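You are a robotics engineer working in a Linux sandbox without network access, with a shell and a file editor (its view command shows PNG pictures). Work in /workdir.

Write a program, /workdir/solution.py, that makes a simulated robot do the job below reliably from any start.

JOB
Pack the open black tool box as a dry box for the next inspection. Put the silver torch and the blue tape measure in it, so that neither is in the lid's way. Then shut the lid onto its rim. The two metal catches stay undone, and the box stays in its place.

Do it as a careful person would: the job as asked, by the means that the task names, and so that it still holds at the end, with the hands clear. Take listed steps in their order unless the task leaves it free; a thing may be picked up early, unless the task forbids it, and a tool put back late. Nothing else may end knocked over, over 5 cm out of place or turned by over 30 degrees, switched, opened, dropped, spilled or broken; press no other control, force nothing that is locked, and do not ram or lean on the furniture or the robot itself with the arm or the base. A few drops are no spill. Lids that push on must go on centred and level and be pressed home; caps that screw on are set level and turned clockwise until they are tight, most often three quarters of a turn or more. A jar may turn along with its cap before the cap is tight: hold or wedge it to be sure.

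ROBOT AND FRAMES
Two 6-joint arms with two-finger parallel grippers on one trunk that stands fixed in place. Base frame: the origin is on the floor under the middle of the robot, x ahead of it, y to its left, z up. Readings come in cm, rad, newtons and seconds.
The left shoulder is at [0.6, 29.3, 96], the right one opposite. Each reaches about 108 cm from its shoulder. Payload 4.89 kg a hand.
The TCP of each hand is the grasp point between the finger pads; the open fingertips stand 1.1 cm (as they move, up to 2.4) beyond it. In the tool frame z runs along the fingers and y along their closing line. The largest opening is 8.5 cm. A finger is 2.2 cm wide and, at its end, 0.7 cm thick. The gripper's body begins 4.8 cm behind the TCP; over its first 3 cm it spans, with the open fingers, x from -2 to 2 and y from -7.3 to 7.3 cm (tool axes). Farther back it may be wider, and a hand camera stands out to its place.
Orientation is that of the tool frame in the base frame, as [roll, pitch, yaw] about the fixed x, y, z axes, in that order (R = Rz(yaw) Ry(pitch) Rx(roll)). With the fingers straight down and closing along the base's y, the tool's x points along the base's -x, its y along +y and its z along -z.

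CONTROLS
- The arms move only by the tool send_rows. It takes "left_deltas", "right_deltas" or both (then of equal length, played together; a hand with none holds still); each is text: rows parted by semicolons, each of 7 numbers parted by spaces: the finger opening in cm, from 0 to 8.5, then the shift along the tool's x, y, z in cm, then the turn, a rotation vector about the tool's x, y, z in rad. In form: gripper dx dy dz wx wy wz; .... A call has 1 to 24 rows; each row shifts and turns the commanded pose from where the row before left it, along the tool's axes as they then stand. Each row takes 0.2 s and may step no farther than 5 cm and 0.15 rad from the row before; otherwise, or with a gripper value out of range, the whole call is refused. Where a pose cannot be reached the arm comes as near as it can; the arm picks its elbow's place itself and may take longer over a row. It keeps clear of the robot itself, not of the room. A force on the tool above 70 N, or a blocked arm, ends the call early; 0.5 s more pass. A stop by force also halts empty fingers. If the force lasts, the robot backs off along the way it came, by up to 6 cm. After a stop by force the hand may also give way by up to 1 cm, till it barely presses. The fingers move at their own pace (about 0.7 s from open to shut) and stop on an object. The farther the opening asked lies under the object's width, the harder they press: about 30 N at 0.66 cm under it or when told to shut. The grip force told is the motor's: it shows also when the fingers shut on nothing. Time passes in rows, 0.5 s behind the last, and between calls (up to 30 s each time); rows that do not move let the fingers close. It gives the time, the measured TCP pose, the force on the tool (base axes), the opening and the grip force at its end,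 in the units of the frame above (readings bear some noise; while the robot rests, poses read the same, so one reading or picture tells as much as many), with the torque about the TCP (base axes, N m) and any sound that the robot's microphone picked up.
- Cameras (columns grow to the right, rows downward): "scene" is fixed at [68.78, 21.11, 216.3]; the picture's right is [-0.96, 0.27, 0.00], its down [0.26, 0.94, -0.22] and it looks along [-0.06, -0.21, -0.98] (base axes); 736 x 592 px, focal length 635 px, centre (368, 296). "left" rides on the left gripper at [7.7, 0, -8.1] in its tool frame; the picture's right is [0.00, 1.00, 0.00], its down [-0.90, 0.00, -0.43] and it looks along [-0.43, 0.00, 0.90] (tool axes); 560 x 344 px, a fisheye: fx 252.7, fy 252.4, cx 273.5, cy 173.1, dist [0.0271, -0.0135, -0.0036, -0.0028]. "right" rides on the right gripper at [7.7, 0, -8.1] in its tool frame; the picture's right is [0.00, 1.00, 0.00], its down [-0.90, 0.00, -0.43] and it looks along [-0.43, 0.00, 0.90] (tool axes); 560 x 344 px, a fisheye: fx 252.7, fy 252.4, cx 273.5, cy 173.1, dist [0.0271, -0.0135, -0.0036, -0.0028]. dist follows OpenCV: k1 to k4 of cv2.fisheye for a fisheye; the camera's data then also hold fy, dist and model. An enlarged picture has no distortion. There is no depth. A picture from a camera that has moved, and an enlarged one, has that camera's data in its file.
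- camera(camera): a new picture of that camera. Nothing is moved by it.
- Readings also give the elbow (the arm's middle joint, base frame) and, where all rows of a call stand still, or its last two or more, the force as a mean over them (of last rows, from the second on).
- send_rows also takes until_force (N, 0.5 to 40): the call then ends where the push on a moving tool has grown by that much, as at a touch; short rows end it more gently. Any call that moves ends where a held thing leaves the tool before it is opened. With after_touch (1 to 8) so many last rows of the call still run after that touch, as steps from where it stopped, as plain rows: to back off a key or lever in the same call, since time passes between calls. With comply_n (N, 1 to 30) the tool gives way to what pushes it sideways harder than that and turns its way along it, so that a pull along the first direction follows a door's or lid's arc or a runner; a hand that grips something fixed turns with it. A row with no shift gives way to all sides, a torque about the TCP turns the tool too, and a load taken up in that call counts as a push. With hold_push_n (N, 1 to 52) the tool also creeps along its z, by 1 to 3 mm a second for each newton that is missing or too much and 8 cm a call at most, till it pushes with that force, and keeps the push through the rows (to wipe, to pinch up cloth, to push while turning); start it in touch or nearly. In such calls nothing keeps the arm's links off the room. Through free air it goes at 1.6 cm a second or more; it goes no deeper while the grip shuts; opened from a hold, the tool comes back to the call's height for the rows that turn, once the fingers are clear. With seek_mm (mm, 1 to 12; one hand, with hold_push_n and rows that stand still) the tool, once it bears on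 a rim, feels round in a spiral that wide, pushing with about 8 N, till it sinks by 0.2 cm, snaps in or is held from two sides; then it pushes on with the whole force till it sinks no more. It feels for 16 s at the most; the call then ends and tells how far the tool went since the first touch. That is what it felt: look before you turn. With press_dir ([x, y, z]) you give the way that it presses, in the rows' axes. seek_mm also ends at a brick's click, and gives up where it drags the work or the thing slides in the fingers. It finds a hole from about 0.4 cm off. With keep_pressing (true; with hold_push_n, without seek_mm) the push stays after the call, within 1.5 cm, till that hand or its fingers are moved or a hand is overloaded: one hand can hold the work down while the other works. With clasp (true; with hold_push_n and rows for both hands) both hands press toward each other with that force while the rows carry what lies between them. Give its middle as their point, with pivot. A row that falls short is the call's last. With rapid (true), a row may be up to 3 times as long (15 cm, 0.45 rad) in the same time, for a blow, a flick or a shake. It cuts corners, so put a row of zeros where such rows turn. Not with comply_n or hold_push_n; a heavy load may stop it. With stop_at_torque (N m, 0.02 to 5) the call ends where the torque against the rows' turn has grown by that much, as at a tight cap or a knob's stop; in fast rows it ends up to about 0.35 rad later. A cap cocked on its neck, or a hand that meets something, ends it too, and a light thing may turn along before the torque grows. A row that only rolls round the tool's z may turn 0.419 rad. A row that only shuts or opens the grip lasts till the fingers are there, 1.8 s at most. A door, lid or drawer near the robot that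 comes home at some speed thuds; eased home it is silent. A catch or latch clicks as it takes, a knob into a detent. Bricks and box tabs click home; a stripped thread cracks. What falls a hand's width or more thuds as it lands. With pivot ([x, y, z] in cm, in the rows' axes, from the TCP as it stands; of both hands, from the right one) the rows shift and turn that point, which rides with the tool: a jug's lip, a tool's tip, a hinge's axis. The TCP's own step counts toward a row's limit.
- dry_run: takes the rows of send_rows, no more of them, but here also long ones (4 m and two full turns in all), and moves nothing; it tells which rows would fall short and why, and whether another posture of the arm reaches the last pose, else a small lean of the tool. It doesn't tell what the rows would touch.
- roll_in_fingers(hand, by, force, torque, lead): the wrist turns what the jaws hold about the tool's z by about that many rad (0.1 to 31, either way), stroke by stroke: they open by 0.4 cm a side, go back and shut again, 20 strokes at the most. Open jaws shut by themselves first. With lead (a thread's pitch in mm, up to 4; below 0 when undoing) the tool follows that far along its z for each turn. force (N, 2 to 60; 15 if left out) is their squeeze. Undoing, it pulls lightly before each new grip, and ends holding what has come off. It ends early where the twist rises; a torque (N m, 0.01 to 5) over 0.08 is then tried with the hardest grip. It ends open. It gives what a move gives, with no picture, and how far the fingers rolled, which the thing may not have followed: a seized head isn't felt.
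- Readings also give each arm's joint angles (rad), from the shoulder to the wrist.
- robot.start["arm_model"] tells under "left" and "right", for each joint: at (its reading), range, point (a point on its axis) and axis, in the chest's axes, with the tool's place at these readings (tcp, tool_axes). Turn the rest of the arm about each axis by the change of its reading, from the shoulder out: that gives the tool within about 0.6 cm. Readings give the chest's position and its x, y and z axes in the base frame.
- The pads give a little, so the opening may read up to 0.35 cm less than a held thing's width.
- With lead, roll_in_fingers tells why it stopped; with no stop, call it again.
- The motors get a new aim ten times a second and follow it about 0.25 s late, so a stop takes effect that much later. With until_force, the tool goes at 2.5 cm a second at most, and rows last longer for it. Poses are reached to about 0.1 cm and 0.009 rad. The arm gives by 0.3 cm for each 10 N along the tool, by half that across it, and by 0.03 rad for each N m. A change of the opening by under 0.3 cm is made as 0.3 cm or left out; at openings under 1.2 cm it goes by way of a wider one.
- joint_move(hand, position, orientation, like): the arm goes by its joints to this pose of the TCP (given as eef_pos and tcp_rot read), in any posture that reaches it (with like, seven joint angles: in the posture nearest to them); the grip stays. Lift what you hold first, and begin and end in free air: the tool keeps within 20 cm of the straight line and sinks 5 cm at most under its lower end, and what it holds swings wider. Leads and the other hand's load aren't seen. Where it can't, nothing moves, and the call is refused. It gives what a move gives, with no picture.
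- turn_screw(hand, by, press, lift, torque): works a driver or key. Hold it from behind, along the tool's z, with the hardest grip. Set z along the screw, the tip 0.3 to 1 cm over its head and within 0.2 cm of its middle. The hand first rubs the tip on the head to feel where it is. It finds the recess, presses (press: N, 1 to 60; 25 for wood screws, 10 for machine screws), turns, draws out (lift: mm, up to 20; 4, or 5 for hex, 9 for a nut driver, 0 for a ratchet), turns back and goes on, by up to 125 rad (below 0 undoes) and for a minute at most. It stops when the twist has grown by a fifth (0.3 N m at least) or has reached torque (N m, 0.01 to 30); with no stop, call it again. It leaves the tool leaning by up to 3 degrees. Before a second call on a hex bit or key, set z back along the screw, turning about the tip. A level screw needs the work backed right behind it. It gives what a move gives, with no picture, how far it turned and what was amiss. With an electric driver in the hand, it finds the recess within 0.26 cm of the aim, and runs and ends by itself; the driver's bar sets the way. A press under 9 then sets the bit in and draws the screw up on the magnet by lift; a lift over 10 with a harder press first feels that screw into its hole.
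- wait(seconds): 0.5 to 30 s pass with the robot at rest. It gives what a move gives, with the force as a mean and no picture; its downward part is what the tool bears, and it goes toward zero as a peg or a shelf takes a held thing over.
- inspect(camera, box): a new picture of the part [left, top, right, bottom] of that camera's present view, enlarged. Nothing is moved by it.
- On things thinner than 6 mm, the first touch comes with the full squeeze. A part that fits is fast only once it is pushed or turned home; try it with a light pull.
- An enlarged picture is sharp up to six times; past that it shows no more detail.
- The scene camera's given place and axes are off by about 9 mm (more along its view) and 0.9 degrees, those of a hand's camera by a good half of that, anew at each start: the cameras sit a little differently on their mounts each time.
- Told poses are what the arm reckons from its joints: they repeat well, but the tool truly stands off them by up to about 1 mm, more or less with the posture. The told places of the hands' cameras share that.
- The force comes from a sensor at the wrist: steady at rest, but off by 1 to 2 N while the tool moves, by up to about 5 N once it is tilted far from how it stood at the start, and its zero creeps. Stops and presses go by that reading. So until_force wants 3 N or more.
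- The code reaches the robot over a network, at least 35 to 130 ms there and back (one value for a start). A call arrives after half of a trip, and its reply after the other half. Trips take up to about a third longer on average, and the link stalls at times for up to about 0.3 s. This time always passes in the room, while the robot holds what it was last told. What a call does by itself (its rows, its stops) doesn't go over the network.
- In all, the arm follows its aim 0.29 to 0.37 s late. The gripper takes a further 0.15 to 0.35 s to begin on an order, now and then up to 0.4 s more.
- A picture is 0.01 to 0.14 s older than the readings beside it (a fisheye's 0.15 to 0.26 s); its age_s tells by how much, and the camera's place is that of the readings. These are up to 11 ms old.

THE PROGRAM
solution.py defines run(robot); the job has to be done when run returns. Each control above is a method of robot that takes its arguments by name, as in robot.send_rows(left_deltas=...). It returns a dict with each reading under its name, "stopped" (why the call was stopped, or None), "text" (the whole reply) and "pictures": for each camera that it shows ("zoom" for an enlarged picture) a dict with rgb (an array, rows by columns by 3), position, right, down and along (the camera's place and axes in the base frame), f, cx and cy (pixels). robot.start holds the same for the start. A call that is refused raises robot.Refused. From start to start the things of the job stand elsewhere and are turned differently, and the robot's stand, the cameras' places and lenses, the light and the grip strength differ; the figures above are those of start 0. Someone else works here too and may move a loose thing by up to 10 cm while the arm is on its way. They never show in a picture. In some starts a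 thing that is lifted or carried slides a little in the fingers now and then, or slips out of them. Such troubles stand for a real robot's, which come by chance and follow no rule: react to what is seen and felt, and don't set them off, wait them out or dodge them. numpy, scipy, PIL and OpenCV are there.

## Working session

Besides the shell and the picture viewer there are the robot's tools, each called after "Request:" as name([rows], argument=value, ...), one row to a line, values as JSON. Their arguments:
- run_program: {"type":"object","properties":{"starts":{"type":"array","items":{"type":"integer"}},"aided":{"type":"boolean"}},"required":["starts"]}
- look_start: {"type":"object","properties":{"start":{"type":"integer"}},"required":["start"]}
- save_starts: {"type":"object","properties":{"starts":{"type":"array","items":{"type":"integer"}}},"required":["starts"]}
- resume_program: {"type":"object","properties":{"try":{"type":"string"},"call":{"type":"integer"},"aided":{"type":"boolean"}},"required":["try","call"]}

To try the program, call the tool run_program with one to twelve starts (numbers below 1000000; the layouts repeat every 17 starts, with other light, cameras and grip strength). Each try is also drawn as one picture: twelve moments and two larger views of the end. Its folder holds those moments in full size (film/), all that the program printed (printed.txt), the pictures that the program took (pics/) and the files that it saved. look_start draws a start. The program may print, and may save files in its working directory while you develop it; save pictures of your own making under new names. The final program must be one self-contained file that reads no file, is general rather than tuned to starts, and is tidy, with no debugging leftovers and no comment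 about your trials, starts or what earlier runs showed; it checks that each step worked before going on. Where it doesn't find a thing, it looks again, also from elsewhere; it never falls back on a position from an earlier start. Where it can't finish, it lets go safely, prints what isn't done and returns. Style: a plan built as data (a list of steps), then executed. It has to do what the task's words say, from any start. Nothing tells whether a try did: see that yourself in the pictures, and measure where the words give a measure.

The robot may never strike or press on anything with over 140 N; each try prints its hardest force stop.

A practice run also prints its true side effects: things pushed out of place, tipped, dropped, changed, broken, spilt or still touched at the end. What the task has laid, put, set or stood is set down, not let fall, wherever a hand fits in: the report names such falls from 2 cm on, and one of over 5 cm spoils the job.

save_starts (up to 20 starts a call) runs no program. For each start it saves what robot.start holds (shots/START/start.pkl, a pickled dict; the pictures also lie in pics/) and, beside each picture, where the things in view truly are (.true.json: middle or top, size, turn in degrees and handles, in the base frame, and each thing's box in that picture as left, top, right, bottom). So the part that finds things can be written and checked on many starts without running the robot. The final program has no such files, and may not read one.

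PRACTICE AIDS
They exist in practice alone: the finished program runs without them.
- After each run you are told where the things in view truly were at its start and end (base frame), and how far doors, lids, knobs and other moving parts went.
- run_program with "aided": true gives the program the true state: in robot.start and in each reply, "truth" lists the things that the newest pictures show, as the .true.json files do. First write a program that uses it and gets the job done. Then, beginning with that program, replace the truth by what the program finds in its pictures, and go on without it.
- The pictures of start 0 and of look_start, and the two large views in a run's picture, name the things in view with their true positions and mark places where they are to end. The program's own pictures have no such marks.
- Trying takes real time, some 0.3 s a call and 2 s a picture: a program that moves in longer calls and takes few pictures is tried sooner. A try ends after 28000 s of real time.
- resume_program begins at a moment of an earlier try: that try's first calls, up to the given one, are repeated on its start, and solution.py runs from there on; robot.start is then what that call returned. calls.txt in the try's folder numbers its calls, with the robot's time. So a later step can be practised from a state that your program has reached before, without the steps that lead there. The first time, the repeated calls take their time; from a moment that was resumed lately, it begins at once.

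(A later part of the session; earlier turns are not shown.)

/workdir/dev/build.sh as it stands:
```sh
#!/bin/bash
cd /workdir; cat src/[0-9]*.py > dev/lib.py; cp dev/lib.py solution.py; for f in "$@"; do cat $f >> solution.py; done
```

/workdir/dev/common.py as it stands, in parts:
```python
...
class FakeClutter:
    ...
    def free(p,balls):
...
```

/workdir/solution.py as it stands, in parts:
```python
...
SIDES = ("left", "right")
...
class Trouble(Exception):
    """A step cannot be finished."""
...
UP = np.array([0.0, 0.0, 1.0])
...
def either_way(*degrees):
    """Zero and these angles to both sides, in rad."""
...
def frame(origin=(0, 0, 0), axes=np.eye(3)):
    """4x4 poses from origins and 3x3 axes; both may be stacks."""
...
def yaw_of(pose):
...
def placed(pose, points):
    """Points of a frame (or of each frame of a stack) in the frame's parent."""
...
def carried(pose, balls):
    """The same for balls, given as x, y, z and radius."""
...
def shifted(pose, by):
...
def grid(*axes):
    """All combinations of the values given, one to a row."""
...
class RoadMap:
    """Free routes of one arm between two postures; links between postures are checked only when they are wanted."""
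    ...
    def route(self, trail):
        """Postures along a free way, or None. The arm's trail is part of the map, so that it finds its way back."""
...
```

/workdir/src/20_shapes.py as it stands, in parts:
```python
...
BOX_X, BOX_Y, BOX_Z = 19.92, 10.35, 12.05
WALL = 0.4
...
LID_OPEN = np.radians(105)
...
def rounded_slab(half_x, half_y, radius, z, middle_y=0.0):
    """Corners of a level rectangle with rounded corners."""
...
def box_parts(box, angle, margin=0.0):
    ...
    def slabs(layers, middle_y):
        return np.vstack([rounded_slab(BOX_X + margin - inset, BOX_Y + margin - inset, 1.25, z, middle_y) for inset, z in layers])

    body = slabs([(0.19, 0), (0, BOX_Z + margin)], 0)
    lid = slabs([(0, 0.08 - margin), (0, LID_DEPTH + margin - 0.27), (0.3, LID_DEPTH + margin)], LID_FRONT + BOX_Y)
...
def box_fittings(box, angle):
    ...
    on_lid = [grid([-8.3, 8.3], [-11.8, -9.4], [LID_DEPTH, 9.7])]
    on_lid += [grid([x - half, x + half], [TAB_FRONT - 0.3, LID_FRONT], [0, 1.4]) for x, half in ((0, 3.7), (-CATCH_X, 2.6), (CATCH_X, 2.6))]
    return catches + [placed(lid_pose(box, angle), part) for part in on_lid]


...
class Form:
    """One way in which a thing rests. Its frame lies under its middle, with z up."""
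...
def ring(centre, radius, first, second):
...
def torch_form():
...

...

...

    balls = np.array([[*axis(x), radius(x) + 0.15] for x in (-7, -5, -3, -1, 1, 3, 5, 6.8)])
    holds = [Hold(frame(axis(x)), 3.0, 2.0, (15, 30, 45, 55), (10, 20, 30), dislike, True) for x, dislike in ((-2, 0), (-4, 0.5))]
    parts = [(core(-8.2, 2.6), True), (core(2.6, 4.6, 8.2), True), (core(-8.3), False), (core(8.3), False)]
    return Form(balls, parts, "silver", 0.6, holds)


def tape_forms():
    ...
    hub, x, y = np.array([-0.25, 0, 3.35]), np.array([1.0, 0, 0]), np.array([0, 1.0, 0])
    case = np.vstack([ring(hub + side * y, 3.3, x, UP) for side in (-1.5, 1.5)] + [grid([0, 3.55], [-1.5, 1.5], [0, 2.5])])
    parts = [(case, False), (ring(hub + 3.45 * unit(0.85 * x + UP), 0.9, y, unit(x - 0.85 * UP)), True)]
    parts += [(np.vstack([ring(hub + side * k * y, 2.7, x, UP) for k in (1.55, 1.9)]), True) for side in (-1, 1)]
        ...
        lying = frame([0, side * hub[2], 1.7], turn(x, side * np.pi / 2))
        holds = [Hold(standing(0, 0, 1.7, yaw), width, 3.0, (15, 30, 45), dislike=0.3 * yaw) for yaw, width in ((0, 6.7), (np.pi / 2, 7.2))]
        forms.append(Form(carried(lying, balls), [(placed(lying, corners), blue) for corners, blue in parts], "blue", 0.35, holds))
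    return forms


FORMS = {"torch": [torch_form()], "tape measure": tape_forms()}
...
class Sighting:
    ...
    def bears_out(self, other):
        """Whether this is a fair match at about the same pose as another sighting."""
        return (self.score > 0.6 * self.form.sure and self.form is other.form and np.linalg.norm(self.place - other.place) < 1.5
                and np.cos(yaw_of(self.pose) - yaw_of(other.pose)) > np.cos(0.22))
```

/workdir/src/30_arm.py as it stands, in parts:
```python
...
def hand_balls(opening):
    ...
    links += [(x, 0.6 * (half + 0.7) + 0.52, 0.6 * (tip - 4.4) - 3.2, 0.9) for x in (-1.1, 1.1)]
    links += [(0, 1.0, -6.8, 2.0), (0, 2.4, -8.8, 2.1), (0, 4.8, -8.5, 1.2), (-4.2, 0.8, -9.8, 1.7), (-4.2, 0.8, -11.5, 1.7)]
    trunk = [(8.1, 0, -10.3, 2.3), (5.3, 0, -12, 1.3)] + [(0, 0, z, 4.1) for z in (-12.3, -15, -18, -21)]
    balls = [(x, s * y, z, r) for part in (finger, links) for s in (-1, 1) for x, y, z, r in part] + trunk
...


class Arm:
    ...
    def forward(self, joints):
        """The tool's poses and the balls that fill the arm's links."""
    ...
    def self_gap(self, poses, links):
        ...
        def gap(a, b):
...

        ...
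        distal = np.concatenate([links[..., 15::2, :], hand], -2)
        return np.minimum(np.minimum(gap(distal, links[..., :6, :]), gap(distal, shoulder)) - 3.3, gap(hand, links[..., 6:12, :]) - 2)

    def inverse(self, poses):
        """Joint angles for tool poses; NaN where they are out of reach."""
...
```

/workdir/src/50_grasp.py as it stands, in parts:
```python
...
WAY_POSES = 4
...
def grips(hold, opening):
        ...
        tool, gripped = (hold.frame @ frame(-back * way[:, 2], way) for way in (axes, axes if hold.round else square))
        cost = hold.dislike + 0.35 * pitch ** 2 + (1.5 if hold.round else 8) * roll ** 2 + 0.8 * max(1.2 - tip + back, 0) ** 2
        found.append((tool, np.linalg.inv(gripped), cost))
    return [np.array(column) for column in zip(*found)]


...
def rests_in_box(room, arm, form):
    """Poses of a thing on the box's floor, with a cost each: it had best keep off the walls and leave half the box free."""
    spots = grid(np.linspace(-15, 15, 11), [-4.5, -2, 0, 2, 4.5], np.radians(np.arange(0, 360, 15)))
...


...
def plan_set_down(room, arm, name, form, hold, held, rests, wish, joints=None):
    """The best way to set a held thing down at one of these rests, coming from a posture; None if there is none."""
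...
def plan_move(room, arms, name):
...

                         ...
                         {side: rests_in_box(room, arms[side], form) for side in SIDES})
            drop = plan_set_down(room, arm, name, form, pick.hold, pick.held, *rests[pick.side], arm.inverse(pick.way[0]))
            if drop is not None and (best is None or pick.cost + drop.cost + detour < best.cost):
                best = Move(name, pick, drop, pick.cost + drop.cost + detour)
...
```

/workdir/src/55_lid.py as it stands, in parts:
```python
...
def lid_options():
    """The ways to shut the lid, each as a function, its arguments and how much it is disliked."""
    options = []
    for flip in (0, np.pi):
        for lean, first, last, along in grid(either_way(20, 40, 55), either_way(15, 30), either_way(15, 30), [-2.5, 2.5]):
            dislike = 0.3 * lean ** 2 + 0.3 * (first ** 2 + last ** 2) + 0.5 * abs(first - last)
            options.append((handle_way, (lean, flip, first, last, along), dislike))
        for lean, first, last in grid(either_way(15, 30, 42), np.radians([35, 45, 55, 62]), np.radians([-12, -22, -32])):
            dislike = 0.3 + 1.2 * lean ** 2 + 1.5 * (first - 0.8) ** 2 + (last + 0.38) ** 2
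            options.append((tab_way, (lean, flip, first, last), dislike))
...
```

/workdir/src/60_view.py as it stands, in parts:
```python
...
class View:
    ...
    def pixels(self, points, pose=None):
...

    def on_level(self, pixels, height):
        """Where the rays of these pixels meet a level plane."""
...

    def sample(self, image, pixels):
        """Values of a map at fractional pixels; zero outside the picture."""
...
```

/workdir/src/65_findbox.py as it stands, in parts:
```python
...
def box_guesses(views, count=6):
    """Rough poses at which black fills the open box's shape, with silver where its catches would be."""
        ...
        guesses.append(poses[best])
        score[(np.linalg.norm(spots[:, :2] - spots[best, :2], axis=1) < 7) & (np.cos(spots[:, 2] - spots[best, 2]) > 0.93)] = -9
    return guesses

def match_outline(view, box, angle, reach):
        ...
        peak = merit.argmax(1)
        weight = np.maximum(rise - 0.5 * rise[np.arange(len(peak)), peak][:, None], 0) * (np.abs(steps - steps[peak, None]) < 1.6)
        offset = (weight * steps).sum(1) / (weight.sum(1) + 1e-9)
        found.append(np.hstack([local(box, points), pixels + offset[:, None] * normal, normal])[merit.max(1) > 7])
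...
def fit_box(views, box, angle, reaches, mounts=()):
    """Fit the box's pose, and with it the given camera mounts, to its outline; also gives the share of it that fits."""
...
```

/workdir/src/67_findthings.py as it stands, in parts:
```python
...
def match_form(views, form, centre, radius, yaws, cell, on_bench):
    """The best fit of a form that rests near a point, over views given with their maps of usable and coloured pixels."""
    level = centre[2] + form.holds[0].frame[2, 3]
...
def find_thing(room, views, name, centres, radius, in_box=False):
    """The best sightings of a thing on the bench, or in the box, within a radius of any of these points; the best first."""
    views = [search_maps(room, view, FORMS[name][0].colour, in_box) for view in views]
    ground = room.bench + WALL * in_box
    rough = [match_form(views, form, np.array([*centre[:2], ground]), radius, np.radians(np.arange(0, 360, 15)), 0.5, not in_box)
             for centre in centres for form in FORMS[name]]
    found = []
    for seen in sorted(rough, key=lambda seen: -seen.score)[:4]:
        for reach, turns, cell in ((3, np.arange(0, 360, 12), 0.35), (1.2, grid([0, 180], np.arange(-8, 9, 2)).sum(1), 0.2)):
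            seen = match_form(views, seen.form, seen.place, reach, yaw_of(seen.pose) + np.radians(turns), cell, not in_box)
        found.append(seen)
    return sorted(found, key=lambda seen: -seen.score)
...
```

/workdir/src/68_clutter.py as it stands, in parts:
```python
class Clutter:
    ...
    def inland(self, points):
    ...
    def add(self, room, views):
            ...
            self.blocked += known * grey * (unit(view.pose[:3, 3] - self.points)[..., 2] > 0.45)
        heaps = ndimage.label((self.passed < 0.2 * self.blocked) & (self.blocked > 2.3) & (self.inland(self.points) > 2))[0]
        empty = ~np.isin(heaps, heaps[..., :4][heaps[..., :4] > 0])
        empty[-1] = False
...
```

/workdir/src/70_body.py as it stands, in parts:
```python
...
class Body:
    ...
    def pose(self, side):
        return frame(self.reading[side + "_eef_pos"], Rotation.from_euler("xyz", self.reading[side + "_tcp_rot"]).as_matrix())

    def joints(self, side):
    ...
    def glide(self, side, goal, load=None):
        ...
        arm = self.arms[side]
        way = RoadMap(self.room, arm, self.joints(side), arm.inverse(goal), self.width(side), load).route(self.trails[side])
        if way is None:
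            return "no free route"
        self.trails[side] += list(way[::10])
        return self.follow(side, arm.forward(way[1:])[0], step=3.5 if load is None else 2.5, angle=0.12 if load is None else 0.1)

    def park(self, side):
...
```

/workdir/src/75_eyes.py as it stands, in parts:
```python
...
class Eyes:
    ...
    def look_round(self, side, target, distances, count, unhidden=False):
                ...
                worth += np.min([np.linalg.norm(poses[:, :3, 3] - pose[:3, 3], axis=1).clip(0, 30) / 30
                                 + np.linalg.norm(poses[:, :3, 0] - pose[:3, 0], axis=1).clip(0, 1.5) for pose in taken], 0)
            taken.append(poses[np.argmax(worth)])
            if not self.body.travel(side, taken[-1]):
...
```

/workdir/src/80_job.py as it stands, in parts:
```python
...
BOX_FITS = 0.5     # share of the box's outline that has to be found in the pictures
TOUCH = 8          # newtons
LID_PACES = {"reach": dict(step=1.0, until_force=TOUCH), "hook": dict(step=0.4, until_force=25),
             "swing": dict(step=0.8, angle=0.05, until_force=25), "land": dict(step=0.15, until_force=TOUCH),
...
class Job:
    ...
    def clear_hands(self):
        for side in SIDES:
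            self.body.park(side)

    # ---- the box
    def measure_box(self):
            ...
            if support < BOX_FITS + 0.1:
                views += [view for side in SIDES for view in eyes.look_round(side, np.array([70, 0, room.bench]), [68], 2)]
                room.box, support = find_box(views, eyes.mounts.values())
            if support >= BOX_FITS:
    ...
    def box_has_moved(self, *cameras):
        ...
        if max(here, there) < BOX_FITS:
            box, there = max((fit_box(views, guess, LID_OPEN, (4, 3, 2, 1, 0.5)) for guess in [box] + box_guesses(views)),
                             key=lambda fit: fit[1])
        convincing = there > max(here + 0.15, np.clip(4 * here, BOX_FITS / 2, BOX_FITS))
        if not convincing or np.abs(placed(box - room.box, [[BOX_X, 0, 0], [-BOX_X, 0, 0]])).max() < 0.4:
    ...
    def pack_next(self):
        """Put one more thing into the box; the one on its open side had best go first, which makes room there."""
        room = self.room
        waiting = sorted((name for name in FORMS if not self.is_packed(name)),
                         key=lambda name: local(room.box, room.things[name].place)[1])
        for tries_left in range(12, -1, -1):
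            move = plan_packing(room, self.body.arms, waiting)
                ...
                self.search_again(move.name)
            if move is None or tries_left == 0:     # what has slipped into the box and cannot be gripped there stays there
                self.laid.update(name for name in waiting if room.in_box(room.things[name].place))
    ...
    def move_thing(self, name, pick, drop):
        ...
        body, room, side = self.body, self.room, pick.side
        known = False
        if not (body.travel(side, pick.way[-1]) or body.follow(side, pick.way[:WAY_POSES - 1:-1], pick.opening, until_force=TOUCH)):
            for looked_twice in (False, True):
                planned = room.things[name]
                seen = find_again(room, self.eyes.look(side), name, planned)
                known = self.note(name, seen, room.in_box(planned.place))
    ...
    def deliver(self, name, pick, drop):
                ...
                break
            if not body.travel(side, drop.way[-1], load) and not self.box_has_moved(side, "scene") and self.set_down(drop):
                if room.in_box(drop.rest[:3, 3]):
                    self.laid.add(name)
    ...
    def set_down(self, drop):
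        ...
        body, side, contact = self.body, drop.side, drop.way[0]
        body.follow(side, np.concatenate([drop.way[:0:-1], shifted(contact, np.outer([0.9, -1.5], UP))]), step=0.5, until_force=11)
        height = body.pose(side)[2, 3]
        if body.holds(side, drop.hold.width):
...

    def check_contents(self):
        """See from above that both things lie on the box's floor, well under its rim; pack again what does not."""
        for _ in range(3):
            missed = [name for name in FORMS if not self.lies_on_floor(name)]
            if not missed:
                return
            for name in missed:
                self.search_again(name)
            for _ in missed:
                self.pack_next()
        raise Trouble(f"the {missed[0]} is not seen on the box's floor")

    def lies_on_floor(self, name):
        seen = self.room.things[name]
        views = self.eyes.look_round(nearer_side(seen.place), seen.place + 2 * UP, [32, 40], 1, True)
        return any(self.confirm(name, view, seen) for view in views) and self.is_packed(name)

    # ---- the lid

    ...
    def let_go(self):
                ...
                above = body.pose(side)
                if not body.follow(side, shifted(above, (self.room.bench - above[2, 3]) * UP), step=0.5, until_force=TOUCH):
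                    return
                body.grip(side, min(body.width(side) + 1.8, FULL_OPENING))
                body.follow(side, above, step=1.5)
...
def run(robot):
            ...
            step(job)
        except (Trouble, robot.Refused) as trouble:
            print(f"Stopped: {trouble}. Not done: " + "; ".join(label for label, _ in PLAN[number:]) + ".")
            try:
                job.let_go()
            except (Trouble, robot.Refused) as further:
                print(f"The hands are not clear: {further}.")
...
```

```bash
cd /workdir; cp -r src dev/src_before_tidy; python - <<'EOF'
def sub(path, old, new):
    path='src/'+path
    s=open(path).read(); assert s.count(old)==1, (path, old, s.count(old)); open(path,'w').write(s.replace(old,new))
P='20_shapes.py'
sub(P,'''        return np.vstack([rounded_slab(BOX_X + margin - inset, BOX_Y + margin - inset, 1.25, z, middle_y) for inset, z in layers])
''','''        return np.vstack([rounded_slab(BOX_X + margin - inset, BOX_Y + margin - inset, 1.25, z, middle_y)
                          for inset, z in layers])
''')
sub(P,'''[0, 1.4]) for x, half in ((0, 3.7)''','''[0, 1.4])
               for x, half in ((0, 3.7)''')
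sub(P,'''dislike, True) for x, dislike in''','''dislike, True)
             for x, dislike in''')
sub(P,'''    case = np.vstack([ring(hub + side * y, 3.3, x, UP) for side in (-1.5, 1.5)] + [grid([0, 3.55], [-1.5, 1.5], [0, 2.5])])
''','''    foot = grid([0, 3.55], [-1.5, 1.5], [0, 2.5])
    case = np.vstack([foot] + [ring(hub + side * y, 3.3, x, UP) for side in (-1.5, 1.5)])
''')
sub(P,'''dislike=0.3 * yaw) for yaw, width in''','''dislike=0.3 * yaw)
                 for yaw, width in''')
sub(P,'''        forms.append(Form(carried(lying, balls), [(placed(lying, corners), blue) for corners, blue in parts], "blue", 0.35, holds))
''','''        turned = [(placed(lying, corners), blue) for corners, blue in parts]
        forms.append(Form(carried(lying, balls), turned, "blue", 0.35, holds))
''')
sub(P,'''self.form is other.form and np.linalg.norm(self.place - other.place) < 1.5
''','''self.form is other.form
                and np.linalg.norm(self.place - other.place) < 1.5
''')
P='30_arm.py'
sub(P,'''(0, 4.8, -8.5, 1.2), (-4.2, 0.8, -9.8, 1.7), (-4.2, 0.8, -11.5, 1.7)]
''','''(0, 4.8, -8.5, 1.2)]
    links += [(-4.2, 0.8, z, 1.7) for z in (-9.8, -11.5)]
''')
sub(P,'''        return np.minimum(np.minimum(gap(distal, links[..., :6, :]), gap(distal, shoulder)) - 3.3, gap(hand, links[..., 6:12, :]) - 2)
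''','''        to_upper_arm = np.minimum(gap(distal, links[..., :6, :]), gap(distal, shoulder))
        return np.minimum(to_upper_arm - 3.3, gap(hand, links[..., 6:12, :]) - 2)
''')
P='50_grasp.py'
sub(P,'''        cost = hold.dislike + 0.35 * pitch ** 2 + (1.5 if hold.round else 8) * roll ** 2 + 0.8 * max(1.2 - tip + back, 0) ** 2
''','''        shallow = max(1.2 - tip + back, 0)
        cost = hold.dislike + 0.35 * pitch ** 2 + (1.5 if hold.round else 8) * roll ** 2 + 0.8 * shallow ** 2
''')
sub(P,'''with a cost each: it had best keep off the walls and leave half the box free."""''','''with a cost each: best off the walls, with half the box left free."""''')
sub(P,'''            drop = plan_set_down(room, arm, name, form, pick.hold, pick.held, *rests[pick.side], arm.inverse(pick.way[0]))
''','''            posture = arm.inverse(pick.way[0])
            drop = plan_set_down(room, arm, name, form, pick.hold, pick.held, *rests[pick.side], posture)
''')
P='55_lid.py'
sub(P,'''    options = []
    for flip in (0, np.pi):
        for lean, first, last, along in grid(either_way(20, 40, 55), either_way(15, 30), either_way(15, 30), [-2.5, 2.5]):
''','''    by_handle = grid(either_way(20, 40, 55), either_way(15, 30), either_way(15, 30), [-2.5, 2.5])
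    by_tab = grid(either_way(15, 30, 42), np.radians([35, 45, 55, 62]), np.radians([-12, -22, -32]))
    options = []
    for flip in (0, np.pi):
        for lean, first, last, along in by_handle:
''')
sub(P,'''in grid(either_way(15, 30, 42), np.radians([35, 45, 55, 62]), np.radians([-12, -22, -32])):
''','''in by_tab:
''')
P='60_view.py'
s=open('src/'+P).read(); a=s.index('    def on_level'); b=s.index('    def sample'); open('dev/on_level.txt','w').write(s[a:b]); open('src/'+P,'w').write(s[:a]+s[b:])
P='65_findbox.py'
sub(P,'''        score[(np.linalg.norm(spots[:, :2] - spots[best, :2], axis=1) < 7) & (np.cos(spots[:, 2] - spots[best, 2]) > 0.93)] = -9
''','''        apart = spots - spots[best]
        score[(np.hypot(apart[:, 0], apart[:, 1]) < 7) & (np.cos(apart[:, 2]) > 0.93)] = -9
''')
sub(P,'''        weight = np.maximum(rise - 0.5 * rise[np.arange(len(peak)), peak][:, None], 0) * (np.abs(steps - steps[peak, None]) < 1.6)
''','''        steepest = rise[np.arange(len(peak)), peak][:, None]
        weight = np.maximum(rise - 0.5 * steepest, 0) * (np.abs(steps - steps[peak, None]) < 1.6)
''')
P='67_findthings.py'
sub(P,'''"""The best fit of a form that rests near a point, over views given with their maps of usable and coloured pixels."""''','''"""The best fit of a form that rests near a point; each view comes with its maps of usable and coloured pixels."""''')
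sub(P,'''"""The best sightings of a thing on the bench, or in the box, within a radius of any of these points; the best first."""''','''"""Sightings of a thing on the bench, or in the box, within a radius of any of these points; the best first."""''')
sub(P,'''    ground = room.bench + WALL * in_box
    rough = [match_form(views, form, np.array([*centre[:2], ground]), radius, np.radians(np.arange(0, 360, 15)), 0.5, not in_box)
''','''    ground, yaws = room.bench + WALL * in_box, np.radians(np.arange(0, 360, 15))
    rough = [match_form(views, form, np.array([*centre[:2], ground]), radius, yaws, 0.5, not in_box)
''')
sub(P,'''    found = []
    for seen in sorted(rough, key=lambda seen: -seen.score)[:4]:
        for reach, turns, cell in ((3, np.arange(0, 360, 12), 0.35), (1.2, grid([0, 180], np.arange(-8, 9, 2)).sum(1), 0.2)):
            seen = match_form(views, seen.form, seen.place, reach, yaw_of(seen.pose) + np.radians(turns), cell, not in_box)
''','''    all_round, nearby = np.radians(np.arange(0, 360, 12)), np.radians(grid([0, 180], np.arange(-8, 9, 2)).sum(1))
    found = []
    for seen in sorted(rough, key=lambda seen: -seen.score)[:4]:
        for reach, turns, cell in ((3, all_round, 0.35), (1.2, nearby, 0.2)):
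            seen = match_form(views, seen.form, seen.place, reach, yaw_of(seen.pose) + turns, cell, not in_box)
''')
P='68_clutter.py'
sub(P,'''        heaps = ndimage.label((self.passed < 0.2 * self.blocked) & (self.blocked > 2.3) & (self.inland(self.points) > 2))[0]
''','''        filled = (self.passed < 0.2 * self.blocked) & (self.blocked > 2.3) & (self.inland(self.points) > 2)
        heaps = ndimage.label(filled)[0]
''')
P='70_body.py'
sub(P,'''        return frame(self.reading[side + "_eef_pos"], Rotation.from_euler("xyz", self.reading[side + "_tcp_rot"]).as_matrix())
''','''        axes = Rotation.from_euler("xyz", self.reading[side + "_tcp_rot"]).as_matrix()
        return frame(self.reading[side + "_eef_pos"], axes)
''')
sub(P,'''        way = RoadMap(self.room, arm, self.joints(side), arm.inverse(goal), self.width(side), load).route(self.trails[side])
''','''        roads = RoadMap(self.room, arm, self.joints(side), arm.inverse(goal), self.width(side), load)
        way = roads.route(self.trails[side])
''')
sub(P,'''        return self.follow(side, arm.forward(way[1:])[0], step=3.5 if load is None else 2.5, angle=0.12 if load is None else 0.1)
''','''        pace = {} if load is None else dict(step=2.5, angle=0.1)
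        return self.follow(side, arm.forward(way[1:])[0], **pace)
''')
P='75_eyes.py'
sub(P,'''.clip(0, 1.5) for pose in taken], 0)''','''.clip(0, 1.5)
                                 for pose in taken], 0)''')
P='80_job.py'
sub(P,'''                views += [view for side in SIDES for view in eyes.look_round(side, np.array([70, 0, room.bench]), [68], 2)]
''','''                for side in SIDES:
                    views += eyes.look_round(side, np.array([70, 0, room.bench]), [68], 2)
''')
sub(P,'''            box, there = max((fit_box(views, guess, LID_OPEN, (4, 3, 2, 1, 0.5)) for guess in [box] + box_guesses(views)),
                             key=lambda fit: fit[1])
''','''            fits = [fit_box(views, guess, LID_OPEN, (4, 3, 2, 1, 0.5)) for guess in [box] + box_guesses(views)]
            box, there = max(fits, key=lambda fit: fit[1])
''')
sub(P,'''        """Put one more thing into the box; the one on its open side had best go first, which makes room there."""
''','''        """Put one more thing into the box; the one on its open side had best go first, which makes room there.

        A thing that slips into the box is taken up and set down again, unless it cannot be gripped there.
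        """
''')
sub(P,'''     # what has slipped into the box and cannot be gripped there stays there''','')
sub(P,'''        known = False
        if not (body.travel(side, pick.way[-1]) or body.follow(side, pick.way[:WAY_POSES - 1:-1], pick.opening, until_force=TOUCH)):
''','''        known = False
        stopped = (body.travel(side, pick.way[-1])
                   or body.follow(side, pick.way[:WAY_POSES - 1:-1], pick.opening, until_force=TOUCH))
        if not stopped:
''')
sub(P,'''            if not body.travel(side, drop.way[-1], load) and not self.box_has_moved(side, "scene") and self.set_down(drop):
''','''            amiss = body.travel(side, drop.way[-1], load) or self.box_has_moved(side, "scene")
            if not amiss and self.set_down(drop):
''')
sub(P,'''        body.follow(side, np.concatenate([drop.way[:0:-1], shifted(contact, np.outer([0.9, -1.5], UP))]), step=0.5, until_force=11)
''','''        down = np.concatenate([drop.way[:0:-1], shifted(contact, np.outer([0.9, -1.5], UP))])
        body.follow(side, down, step=0.5, until_force=BEARING)
''')
sub(P,'''TOUCH = 8          # newtons
''','''TOUCH = 8          # newtons at which a hand has met something
BEARING = 11       # newtons at which a held thing bears on the ground
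''')
sub(P,'''                if not body.follow(side, shifted(above, (self.room.bench - above[2, 3]) * UP), step=0.5, until_force=TOUCH):
                    return
''','''                below = shifted(above, (self.room.bench - above[2, 3]) * UP)
                if not body.follow(side, below, step=0.5, until_force=TOUCH):
                    raise Trouble(f"the {side} hand found nothing to set its load on")
''')
s=open('src/'+P).read(); a=s.index('    def check_contents'); b=s.index('    # ---- the lid')
open('src/'+P,'w').write(s[:a]+'''    def check_contents(self):
        """See from above that both things lie on the box's floor, well under its rim; pack again what does not."""
        for _ in range(3):
            for name in FORMS:
                seen = self.room.things[name]
                views = self.eyes.look_round(nearer_side(seen.place), seen.place + 2 * UP, [32, 40], 1, True)
                if not any(self.confirm(name, view, seen) for view in views):
                    self.search_again(name)
            missed = [name for name in FORMS if not self.is_packed(name)]
            if not missed:
                return
            for _ in missed:
                self.pack_next()
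        raise Trouble(f"the {missed[0]} is not seen on the box's floor")

'''+s[b:])
sub(P,'''        except (Trouble, robot.Refused) as trouble:
''','''        except Exception as trouble:     # whatever the cause, the hands have to end empty and clear
''')
sub(P,'''            except (Trouble, robot.Refused) as further:''','''            except Exception as further:''')
EOF
dev/build.sh; python -c "import solution"; awk 'length > 120 {print FNR": "$0}' solution.py | cut -c1-150; grep -n -i -E "start [0-9]|trial|earlier run|debug|TODO|open\(" solution.py; wc -l solution.py
```

```text
1007:    def misses(trial):
1009:            mount.error = trial[4 + 6 * number:10 + 6 * number]
1010:        return np.concatenate([dot(view.pixels(placed(standing(*trial[:4]), points)) - pixels, normals)
1705 solution.py
```

```bash
cd /workdir; sed -i 's/\btrial\b/values/g' src/65_findbox.py; dev/build.sh; python -c "import solution"; cd dev; timeout 300 python t22.py L7 2>&1 | tail -4; cd ..; md5sum solution.py; tail -32 solution.py
```

```text
L7 box [75. 10.]   97 | tape l 0.8+0.3 [6. 2.] | torc l 1.2+1.6 [-6.  0.] 6s
119ec48b1b03ff73654aeed571a2d24d  solution.py
                below = shifted(above, (self.room.bench - above[2, 3]) * UP)
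                if not body.follow(side, below, step=0.5, until_force=TOUCH):
                    raise Trouble(f"the {side} hand found nothing to set its load on")
                body.grip(side, min(body.width(side) + 1.8, FULL_OPENING))
                body.follow(side, above, step=1.5)
        self.clear_hands()


PLAN = [
    ("find and measure the open box", Job.measure_box),
    ("find the torch and the tape measure", Job.find_things),
    ("put the first of the two into the box", Job.pack_next),
    ("put the second into the box", Job.pack_next),
    ("see that both lie inside, under the rim", Job.check_contents),
    ("shut the lid onto its rim", Job.shut_lid),
    ("take the hands clear", Job.clear_hands),
]


def run(robot):
    job = Job(robot)
    for number, (label, step) in enumerate(PLAN):
        try:
            step(job)
        except Exception as trouble:     # whatever the cause, the hands have to end empty and clear
            print(f"Stopped: {trouble}. Not done: " + "; ".join(label for label, _ in PLAN[number:]) + ".")
            try:
                job.let_go()
            except Exception as further:
                print(f"The hands are not clear: {further}.")
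            return
        print(f"Done: {label}.")
```

Request:
run_program(starts=[100,101,102,103,104,105,106,107,108,109,110,111])

```text
start 100: the program ran to its end; ended at 319 s after 135 calls; force stops 0; side effects: none; picture: runs/023_start100/film.png
truly, at the start (base frame, cm): torch middle [72.1, -25.3, 95.2], turned -171.0 degrees; tool box middle [75.3, 1.9, 99.1], turned -94.0 degrees; tape measure middle [59.2, 41.4, 96.3], turned 50.0 degrees; tool box lid middle [93.2, 0.8, 114.8], turned to 105.0 degrees (shut 0.0, open 105.0); right tool box catch middle [61.6, -8.5, 101.4], turned to 90.0 degrees (shut 0.0, open 90.0)
truly, at the end (base frame, cm): tool box middle [75.3, 1.9, 99.1], turned -94.0 degrees; tool box lid middle [75.4, 1.9, 109.8], turned to -0.0 degrees (shut 0.0, open 105.0)
truly, parts that move: tool box lid turns from 0 (shut) to 105 (open) degrees: 105 at the start, -0 to 105 on the way, -0 at the end; right tool box catch turns from 0 (shut) to 90 (open) degrees: 90 at the start, 90 to 90 on the way, 90 at the end; left tool box catch turns from 0 (shut) to 90 (open) degrees: 90 at the start, 90 to 90 on the way, 90 at the end; long carton flap turns from 0 (shut) to 150 (open) degrees: 104.9 at the start, 104.9 to 104.9 on the way, 104.9 at the end; kitchen scale tare button slides from 0 (shut) to 2 (open) mm: -0 at the start, -0 to -0 on the way, -0 at the end; camera box inner flap turns from 0 (shut) to 150 (open) degrees: 93 at the start, 93 to 93 on the way, 93 at the end
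Done: find and measure the open box.
Done: find the torch and the tape measure.
Done: put the first of the two into the box.
Done: put the second into the box.
Done: see that both lie inside, under the rim.
Done: shut the lid onto its rim.
Done: take the hands clear.

start 101: the program ran to its end; ended at 405 s after 170 calls; force stops 0; side effects: none; picture: runs/023_start101/film.png
truly, at the start (base frame, cm): torch middle [72.7, -29.2, 95.2], turned 81.0 degrees; tool box middle [67.8, 2.9, 99.1], turned -7.0 degrees; tape measure middle [74.0, 29.6, 96.3], turned 139.0 degrees; tool box lid middle [70.0, 20.7, 114.8], turned to 105.0 degrees (shut 0.0, open 105.0); left tool box catch middle [55.0, -8.7, 101.4], turned to 90.0 degrees (shut 0.0, open 90.0)
truly, at the end (base frame, cm): tool box middle [67.7, 2.9, 99.1], turned -7.0 degrees; tool box lid middle [67.7, 3.0, 109.8], turned to -0.0 degrees (shut 0.0, open 105.0)
truly, parts that move: tool box lid turns from 0 (shut) to 105 (open) degrees: 105 at the start, -0 to 105 on the way, -0 at the end; left tool box catch turns from 0 (shut) to 90 (open) degrees: 90 at the start, 90 to 90 on the way, 90 at the end; right tool box catch turns from 0 (shut) to 90 (open) degrees: 90 at the start, 90 to 90 on the way, 90 at the end; kitchen scale tare button slides from 0 (shut) to 2 (open) mm: -0 at the start, -0 to -0 on the way, -0 at the end; camera box dust flap turns from 0 (shut) to 140 (open) degrees: 88.8 at the start, 88.8 to 88.8 on the way, 88.8 at the end; recorder power button slides from 0 (shut) to 2 (open) mm: -0 at the start, -0 to -0 on the way, -0 at the end; camera box inner flap turns from 0 (shut) to 150 (open) degrees: 93 at the start, 93 to 93 on the way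, 93 at the end; camera box end flap turns from 0 (shut) to 160 (open) degrees: 90 at the start, 90 to 90 on the way, 90 at the end
Done: find and measure the open box.
Done: find the torch and the tape measure.
Done: put the first of the two into the box.
Done: put the second into the box.
Done: see that both lie inside, under the rim.
Done: shut the lid onto its rim.
Done: take the hands clear.

start 102: the program ran to its end; ended at 327 s after 142 calls; force stops 0; side effects: none; picture: runs/023_start102/film.png
truly, at the start (base frame, cm): torch middle [71.0, -37.2, 95.2], turned 143.0 degrees; tool box middle [72.6, -3.0, 99.1], turned -88.0 degrees; tape measure middle [61.6, 36.6, 96.3], turned -46.0 degrees; tool box lid middle [90.6, -2.4, 114.8], turned to 105.0 degrees (shut 0.0, open 105.0); left tool box catch middle [59.2, 7.7, 101.4], turned to 90.0 degrees (shut 0.0, open 90.0)
truly, at the end (base frame, cm): torch middle [73.0, -9.3, 95.3], turned 119.0 degrees; tool box middle [72.6, -3.0, 99.1], turned -88.0 degrees; tape measure middle [74.5, 6.1, 96.7], turned -43.0 degrees; tool box lid middle [72.7, -3.0, 109.8], turned to -0.0 degrees (shut 0.0, open 105.0)
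truly, parts that move: tool box lid turns from 0 (shut) to 105 (open) degrees: 105 at the start, -0 to 105 on the way, -0 at the end; left tool box catch turns from 0 (shut) to 90 (open) degrees: 90 at the start, 90 to 90 on the way, 90 at the end; right tool box catch turns from 0 (shut) to 90 (open) degrees: 90 at the start, 90 to 90 on the way, 90 at the end; kitchen scale tare button slides from 0 (shut) to 2 (open) mm: -0 at the start, -0 to -0 on the way, -0 at the end; camera box inner flap turns from 0 (shut) to 150 (open) degrees: 93 at the start, 93 to 93 on the way, 93 at the end; camera box dust flap turns from 0 (shut) to 140 (open) degrees: 88.8 at the start, 88.8 to 88.8 on the way, 88.8 at the end; recorder power button slides from 0 (shut) to 2 (open) mm: -0 at the start, -0 to -0 on the way, -0 at the end; camera box end flap turns from 0 (shut) to 160 (open) degrees: 90 at the start, 90 to 90 on the way, 90 at the end
Done: find and measure the open box.
Done: find the torch and the tape measure.
Done: put the first of the two into the box.
The torch has slipped out of the fingers.
Done: put the second into the box.
Done: see that both lie inside, under the rim.
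Done: shut the lid onto its rim.
Done: take the hands clear.

start 103: the program ran to its end; ended at 286 s after 125 calls; force stops 0; side effects: none; picture: runs/023_start103/film.png
truly, at the start (base frame, cm): torch middle [64.4, -51.8, 95.2], turned 121.0 degrees; tool box middle [67.5, -8.1, 99.1], turned -14.0 degrees; tape measure middle [72.2, 28.1, 96.3], turned 34.0 degrees; tool box lid middle [71.8, 9.4, 114.8], turned to 105.0 degrees (shut 0.0, open 105.0); left tool box catch middle [53.5, -18.1, 101.4], turned to 90.0 degrees (shut 0.0, open 90.0)
truly, at the end (base frame, cm): tool box middle [67.5, -8.1, 99.1], turned -14.0 degrees; tape measure middle [56.4, -2.3, 96.7], turned -89.0 degrees; tool box lid middle [67.5, -8.0, 109.8], turned to -0.0 degrees (shut 0.0, open 105.0)
truly, parts that move: tool box lid turns from 0 (shut) to 105 (open) degrees: 105 at the start, -0 to 105 on the way, -0 at the end; left tool box catch turns from 0 (shut) to 90 (open) degrees: 90 at the start, 90 to 90 on the way, 90 at the end; right tool box catch turns from 0 (shut) to 90 (open) degrees: 90 at the start, 90 to 90 on the way, 90 at the end; kitchen scale tare button slides from 0 (shut) to 2 (open) mm: -0 at the start, -0 to -0 on the way, -0 at the end; camera box dust flap turns from 0 (shut) to 140 (open) degrees: 88.8 at the start, 88.8 to 88.8 on the way, 88.8 at the end; recorder power button slides from 0 (shut) to 2 (open) mm: -0 at the start, -0 to -0 on the way, -0 at the end; camera box inner flap turns from 0 (shut) to 150 (open) degrees: 93 at the start, 93 to 93 on the way, 93 at the end; camera box end flap turns from 0 (shut) to 160 (open) degrees: 90 at the start, 90 to 90 on the way, 90 at the end
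Done: find and measure the open box.
Done: find the torch and the tape measure.
Done: put the first of the two into the box.
Done: put the second into the box.
Done: see that both lie inside, under the rim.
Done: shut the lid onto its rim.
Done: take the hands clear.

start 104: the program ran to its end; ended at 280 s after 123 calls; force stops 0; side effects: none; picture: runs/023_start104/film.png
truly, at the start (base frame, cm): torch middle [57.8, -48.5, 95.2], turned 63.0 degrees; tool box middle [69.9, 5.8, 99.1], turned -103.0 degrees; tape measure middle [56.8, 43.0, 96.3], turned 88.0 degrees; tool box lid middle [87.4, 1.7, 114.8], turned to 105.0 degrees (shut 0.0, open 105.0); right tool box catch middle [54.6, -2.2, 101.4], turned to 90.0 degrees (shut 0.0, open 90.0)
truly, at the end (base frame, cm): tool box middle [69.9, 5.8, 99.1], turned -103.0 degrees; tool box lid middle [70.0, 5.8, 109.8], turned to -0.0 degrees (shut 0.0, open 105.0)
truly, parts that move: tool box lid turns from 0 (shut) to 105 (open) degrees: 105 at the start, -0 to 105 on the way, -0 at the end; right tool box catch turns from 0 (shut) to 90 (open) degrees: 90 at the start, 90 to 90 on the way, 90 at the end; left tool box catch turns from 0 (shut) to 90 (open) degrees: 90 at the start, 90 to 90 on the way, 90 at the end; kitchen scale tare button slides from 0 (shut) to 2 (open) mm: -0 at the start, -0 to -0 on the way, -0 at the end; camera box dust flap turns from 0 (shut) to 140 (open) degrees: 88.8 at the start, 88.8 to 88.8 on the way, 88.8 at the end; camera box inner flap turns from 0 (shut) to 150 (open) degrees: 93 at the start, 93 to 93 on the way, 93 at the end; recorder power button slides from 0 (shut) to 2 (open) mm: -0 at the start, -0 to -0 on the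 way, -0 at the end; camera box end flap turns from 0 (shut) to 160 (open) degrees: 90 at the start, 90 to 90 on the way, 90 at the end
Done: find and measure the open box.
Done: find the torch and the tape measure.
Done: put the first of the two into the box.
Done: put the second into the box.
Done: see that both lie inside, under the rim.
Done: shut the lid onto its rim.
Done: take the hands clear.

start 105: the program ran to its end; ended at 299 s after 126 calls; force stops 0; side effects: none; picture: runs/023_start105/film.png
truly, at the start (base frame, cm): torch middle [60.5, -24.3, 95.2], turned 19.0 degrees; tool box middle [67.6, 2.0, 99.1], turned -90.0 degrees; tape measure middle [74.3, 31.0, 96.3], turned -65.0 degrees; tool box lid middle [85.6, 2.0, 114.8], turned to 105.0 degrees (shut 0.0, open 105.0); right tool box catch middle [54.5, -9.2, 101.4], turned to 90.0 degrees (shut 0.0, open 90.0); left tool box catch middle [54.5, 13.2, 101.4], turned to 90.0 degrees (shut 0.0, open 90.0)
truly, at the end (base frame, cm): tool box middle [67.6, 2.0, 99.1], turned -90.0 degrees; tool box lid middle [67.7, 2.0, 109.8], turned to -0.0 degrees (shut 0.0, open 105.0)
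truly, parts that move: tool box lid turns from 0 (shut) to 105 (open) degrees: 105 at the start, -0 to 105 on the way, -0 at the end; right tool box catch turns from 0 (shut) to 90 (open) degrees: 90 at the start, 90 to 90 on the way, 90 at the end; left tool box catch turns from 0 (shut) to 90 (open) degrees: 90 at the start, 90 to 90 on the way, 90 at the end; kitchen scale tare button slides from 0 (shut) to 2 (open) mm: -0 at the start, -0 to -0 on the way, -0 at the end; long carton flap turns from 0 (shut) to 150 (open) degrees: 104.9 at the start, 104.9 to 104.9 on the way, 104.9 at the end; meter power button slides from 0 (shut) to 2 (open) mm: -0 at the start, -0 to -0 on the way, -0 at the end
Done: find and measure the open box.
Done: find the torch and the tape measure.
Done: put the first of the two into the box.
Done: put the second into the box.
Done: see that both lie inside, under the rim.
Done: shut the lid onto its rim.
Done: take the hands clear.

start 106: the program ran to its end; ended at 348 s after 142 calls; force stops 0; side effects: none; picture: runs/023_start106/film.png
truly, at the start (base frame, cm): torch middle [74.2, -49.5, 95.2], turned 83.0 degrees; tool box middle [71.8, 7.3, 99.1], turned -174.0 degrees; tape measure middle [70.8, 31.1, 96.3], turned 19.0 degrees; tool box lid middle [73.6, -10.5, 114.8], turned to 105.0 degrees (shut 0.0, open 105.0); right tool box catch middle [59.3, 19.3, 101.4], turned to 90.0 degrees (shut 0.0, open 90.0)
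truly, at the end (base frame, cm): tool box middle [71.8, 7.3, 99.1], turned -174.0 degrees; tool box lid middle [71.8, 7.3, 109.8], turned to -0.0 degrees (shut 0.0, open 105.0)
truly, parts that move: tool box lid turns from 0 (shut) to 105 (open) degrees: 105 at the start, -0 to 105 on the way, -0 at the end; right tool box catch turns from 0 (shut) to 90 (open) degrees: 90 at the start, 90 to 90 on the way, 90 at the end; left tool box catch turns from 0 (shut) to 90 (open) degrees: 90 at the start, 90 to 90 on the way, 90 at the end; kitchen scale tare button slides from 0 (shut) to 2 (open) mm: -0 at the start, -0 to -0 on the way, -0 at the end; camera box dust flap turns from 0 (shut) to 140 (open) degrees: 88.8 at the start, 88.8 to 88.8 on the way, 88.8 at the end; camera box inner flap turns from 0 (shut) to 150 (open) degrees: 93 at the start, 93 to 93 on the way, 93 at the end; recorder power button slides from 0 (shut) to 2 (open) mm: -0 at the start, -0 to -0 on the way, -0 at the end; camera box end flap turns from 0 (shut) to 160 (open) degrees: 90 at the start, 90 to 90 on the way, 90 at the end
Done: find and measure the open box.
Done: find the torch and the tape measure.
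Done: put the first of the two into the box.
Done: put the second into the box.
Done: see that both lie inside, under the rim.
Done: shut the lid onto its rim.
Done: take the hands clear.

start 107: the program ran to its end; ended at 354 s after 147 calls; force stops 0; side effects: none; picture: runs/023_start107/film.png
truly, at the start (base frame, cm): torch middle [64.9, -26.5, 95.2], turned 17.0 degrees; tool box middle [70.0, -4.7, 99.1], turned 7.0 degrees; tape measure middle [74.7, 34.8, 96.3], turned -165.0 degrees; tool box lid middle [67.7, 13.1, 114.8], turned to 105.0 degrees (shut 0.0, open 105.0); left tool box catch middle [60.7, -19.1, 101.4], turned to 90.0 degrees (shut 0.0, open 90.0)
truly, at the end (base frame, cm): torch middle [75.7, -1.6, 95.6], turned -9.0 degrees; tool box middle [70.0, -4.7, 99.1], turned 7.0 degrees; tape measure middle [61.4, -5.6, 96.7], turned 173.0 degrees; tool box lid middle [70.0, -4.6, 109.8], turned to -0.0 degrees (shut 0.0, open 105.0)
truly, parts that move: tool box lid turns from 0 (shut) to 105 (open) degrees: 105 at the start, -0 to 105 on the way, -0 at the end; left tool box catch turns from 0 (shut) to 90 (open) degrees: 90 at the start, 90 to 90 on the way, 90 at the end; right tool box catch turns from 0 (shut) to 90 (open) degrees: 90 at the start, 90 to 90 on the way, 90 at the end; long carton flap turns from 0 (shut) to 150 (open) degrees: 104.9 at the start, 104.9 to 104.9 on the way, 104.9 at the end; meter power button slides from 0 (shut) to 2 (open) mm: -0 at the start, -0 to -0 on the way, -0 at the end; practice wall hatch turns from 0 (shut) to 130 (open) degrees: 0 at the start, 0 to 0 on the way, 0 at the end; kitchen scale tare button slides from 0 (shut) to 2 (open) mm: -0 at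 the start, -0 to -0 on the way, -0 at the end
Done: find and measure the open box.
Done: find the torch and the tape measure.
Done: put the first of the two into the box.
Done: put the second into the box.
Done: see that both lie inside, under the rim.
Done: shut the lid onto its rim.
Done: take the hands clear.

start 108: the program ran to its end; ended at 300 s after 126 calls; force stops 0; side effects: none; picture: runs/023_start108/film.png
truly, at the start (base frame, cm): torch middle [72.9, -45.1, 95.2], turned 147.0 degrees; tool box middle [73.4, -1.1, 99.1], turned -73.0 degrees; tape measure middle [81.5, 28.3, 96.3], turned 5.0 degrees; tool box lid middle [90.5, 4.2, 114.8], turned to 105.0 degrees (shut 0.0, open 105.0)
truly, at the end (base frame, cm): tool box middle [73.4, -1.1, 99.1], turned -73.0 degrees; tool box lid middle [73.4, -1.1, 109.8], turned to -0.0 degrees (shut 0.0, open 105.0)
truly, parts that move: tool box lid turns from 0 (shut) to 105 (open) degrees: 105 at the start, -0 to 105 on the way, -0 at the end; left tool box catch turns from 0 (shut) to 90 (open) degrees: 90 at the start, 90 to 90 on the way, 90 at the end; right tool box catch turns from 0 (shut) to 90 (open) degrees: 90 at the start, 90 to 90 on the way, 90 at the end; kitchen scale tare button slides from 0 (shut) to 2 (open) mm: -0 at the start, -0 to -0 on the way, -0 at the end; recorder power button slides from 0 (shut) to 2 (open) mm: -0 at the start, -0 to -0 on the way, -0 at the end; record button slides from 0 (shut) to 2 (open) mm: -0 at the start, -0 to -0 on the way, -0 at the end; long carton flap turns from 0 (shut) to 150 (open) degrees: 104.9 at the start, 104.9 to 104.9 on the way, 104.9 at the end; meter power button slides from 0 (shut)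 to 2 (open) mm: -0 at the start, -0 to -0 on the way, -0 at the end
Done: find and measure the open box.
Done: find the torch and the tape measure.
Done: put the first of the two into the box.
Done: put the second into the box.
Done: see that both lie inside, under the rim.
Done: shut the lid onto its rim.
Done: take the hands clear.

start 109: the program ran to its end; ended at 508 s after 217 calls; force stops 0; side effects: none; picture: runs/023_start109/film.png
truly, at the start (base frame, cm): torch middle [62.7, -29.6, 95.2], turned 161.0 degrees; tool box middle [75.0, 10.3, 99.1], turned 96.0 degrees; tape measure middle [76.8, 43.8, 96.3], turned 13.0 degrees; tool box lid middle [57.1, 8.3, 114.8], turned to 105.0 degrees (shut 0.0, open 105.0)
truly, at the end (base frame, cm): tool box middle [74.7, 10.3, 99.1], turned 96.0 degrees; tool box lid middle [74.6, 10.3, 109.8], turned to -0.0 degrees (shut 0.0, open 105.0)
truly, parts that move: tool box lid turns from 0 (shut) to 105 (open) degrees: 105 at the start, -0 to 105 on the way, -0 at the end; right tool box catch turns from 0 (shut) to 90 (open) degrees: 90 at the start, 90 to 90 on the way, 90 at the end; left tool box catch turns from 0 (shut) to 90 (open) degrees: 90 at the start, 90 to 90 on the way, 90 at the end; kitchen scale tare button slides from 0 (shut) to 2 (open) mm: -0 at the start, -0 to -0 on the way, -0 at the end; long carton flap turns from 0 (shut) to 150 (open) degrees: 104.9 at the start, 104.9 to 104.9 on the way, 104.9 at the end; meter power button slides from 0 (shut) to 2 (open) mm: -0 at the start, -0 to -0 on the way, -0 at the end; practice wall hatch turns from 0 (shut) to 130 (open) degrees: 0 at the start, 0 to 0 on the way, 0 at the end; camera power button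 slides from 0 (shut) to 2 (open) mm: -0 at the start, -0 to -0 on the way, -0 at the end
Done: find and measure the open box.
Done: find the torch and the tape measure.
The tape measure has slipped out of the fingers.
The tape measure has slipped out of the fingers.
The tape measure has slipped out of the fingers.
The tape measure has slipped out of the fingers.
Done: put the first of the two into the box.
Done: put the second into the box.
Done: see that both lie inside, under the rim.
Done: shut the lid onto its rim.
Done: take the hands clear.

start 110: the program ran to its end; ended at 321 s after 128 calls; force stops 0; side effects: none; picture: runs/023_start110/film.png
truly, at the start (base frame, cm): torch middle [62.5, -55.8, 95.2], turned -34.0 degrees; tool box middle [68.6, -0.8, 99.1], turned -41.0 degrees; tape measure middle [57.4, 32.1, 96.3], turned -133.0 degrees; tool box lid middle [80.2, 12.8, 114.8], turned to 105.0 degrees (shut 0.0, open 105.0); left tool box catch middle [51.5, -3.5, 101.4], turned to 90.0 degrees (shut 0.0, open 90.0)
truly, at the end (base frame, cm): torch middle [73.5, -4.4, 95.6], turned -11.0 degrees; tool box middle [68.6, -0.8, 99.1], turned -41.0 degrees; tape measure middle [59.0, 5.7, 96.7], turned -176.0 degrees; tool box lid middle [68.6, -0.7, 109.8], turned to -0.0 degrees (shut 0.0, open 105.0)
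truly, parts that move: tool box lid turns from 0 (shut) to 105 (open) degrees: 105 at the start, -0 to 105 on the way, -0 at the end; left tool box catch turns from 0 (shut) to 90 (open) degrees: 90 at the start, 90 to 90 on the way, 90 at the end; right tool box catch turns from 0 (shut) to 90 (open) degrees: 90 at the start, 90 to 90 on the way, 90 at the end; kitchen scale tare button slides from 0 (shut) to 2 (open) mm: -0 at the start, -0 to -0 on the way, -0 at the end; recorder power button slides from 0 (shut) to 2 (open) mm: -0 at the start, -0 to -0 on the way, -0 at the end; camera box dust flap turns from 0 (shut) to 140 (open) degrees: 88.8 at the start, 88.8 to 88.8 on the way, 88.8 at the end; camera box inner flap turns from 0 (shut) to 150 (open) degrees: 93 at the start, 93 to 93 on the way, 93 at the end; record button slides from 0 (shut) to 2 (open) mm: -0 at the start, -0 to -0 on the way, -0 at the end
Done: find and measure the open box.
Done: find the torch and the tape measure.
Done: put the first of the two into the box.
Done: put the second into the box.
Done: see that both lie inside, under the rim.
Done: shut the lid onto its rim.
Done: take the hands clear.

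start 111: the program ran to its end; ended at 343 s after 147 calls; force stops 0; side effects: none; picture: runs/023_start111/film.png
truly, at the start (base frame, cm): torch middle [59.9, -29.0, 95.2], turned 19.0 degrees; tool box middle [68.4, -7.6, 99.1], turned 177.0 degrees; tape measure middle [76.8, 16.7, 96.3], turned -58.0 degrees; tool box lid middle [67.4, -25.6, 114.8], turned to 105.0 degrees (shut 0.0, open 105.0); right tool box catch middle [58.0, 6.1, 101.4], turned to 90.0 degrees (shut 0.0, open 90.0)
truly, at the end (base frame, cm): torch middle [74.3, -8.4, 95.6], turned -4.0 degrees; tool box middle [68.3, -7.7, 99.1], turned 177.0 degrees; tape measure middle [59.1, -9.7, 96.7], turned -63.0 degrees; tool box lid middle [68.3, -7.8, 109.8], turned to -0.0 degrees (shut 0.0, open 105.0)
truly, parts that move: tool box lid turns from 0 (shut) to 105 (open) degrees: 105 at the start, -0 to 105 on the way, -0 at the end; right tool box catch turns from 0 (shut) to 90 (open) degrees: 90 at the start, 90 to 90 on the way, 90 at the end; left tool box catch turns from 0 (shut) to 90 (open) degrees: 90 at the start, 90 to 90 on the way, 90 at the end; kitchen scale tare button slides from 0 (shut) to 2 (open) mm: -0 at the start, -0 to -0 on the way, -0 at the end; recorder power button slides from 0 (shut) to 2 (open) mm: -0 at the start, -0 to -0 on the way, -0 at the end; camera box dust flap turns from 0 (shut) to 140 (open) degrees: 88.8 at the start, 88.8 to 88.8 on the way, 88.8 at the end; camera box inner flap turns from 0 (shut) to 150 (open) degrees: 93 at the start, 93 to 93 on the way, 93 at the end; long carton flap turns from 0 (shut) to 150 (open) degrees: 104.9 at the start, 104.9 to 104.9 on the way, 104.9 at the end
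Done: find and measure the open box.
Done: find the torch and the tape measure.
Done: put the first of the two into the box.
Done: put the second into the box.
Done: see that both lie inside, under the rim.
Done: shut the lid onto its rim.
Done: take the hands clear.
```

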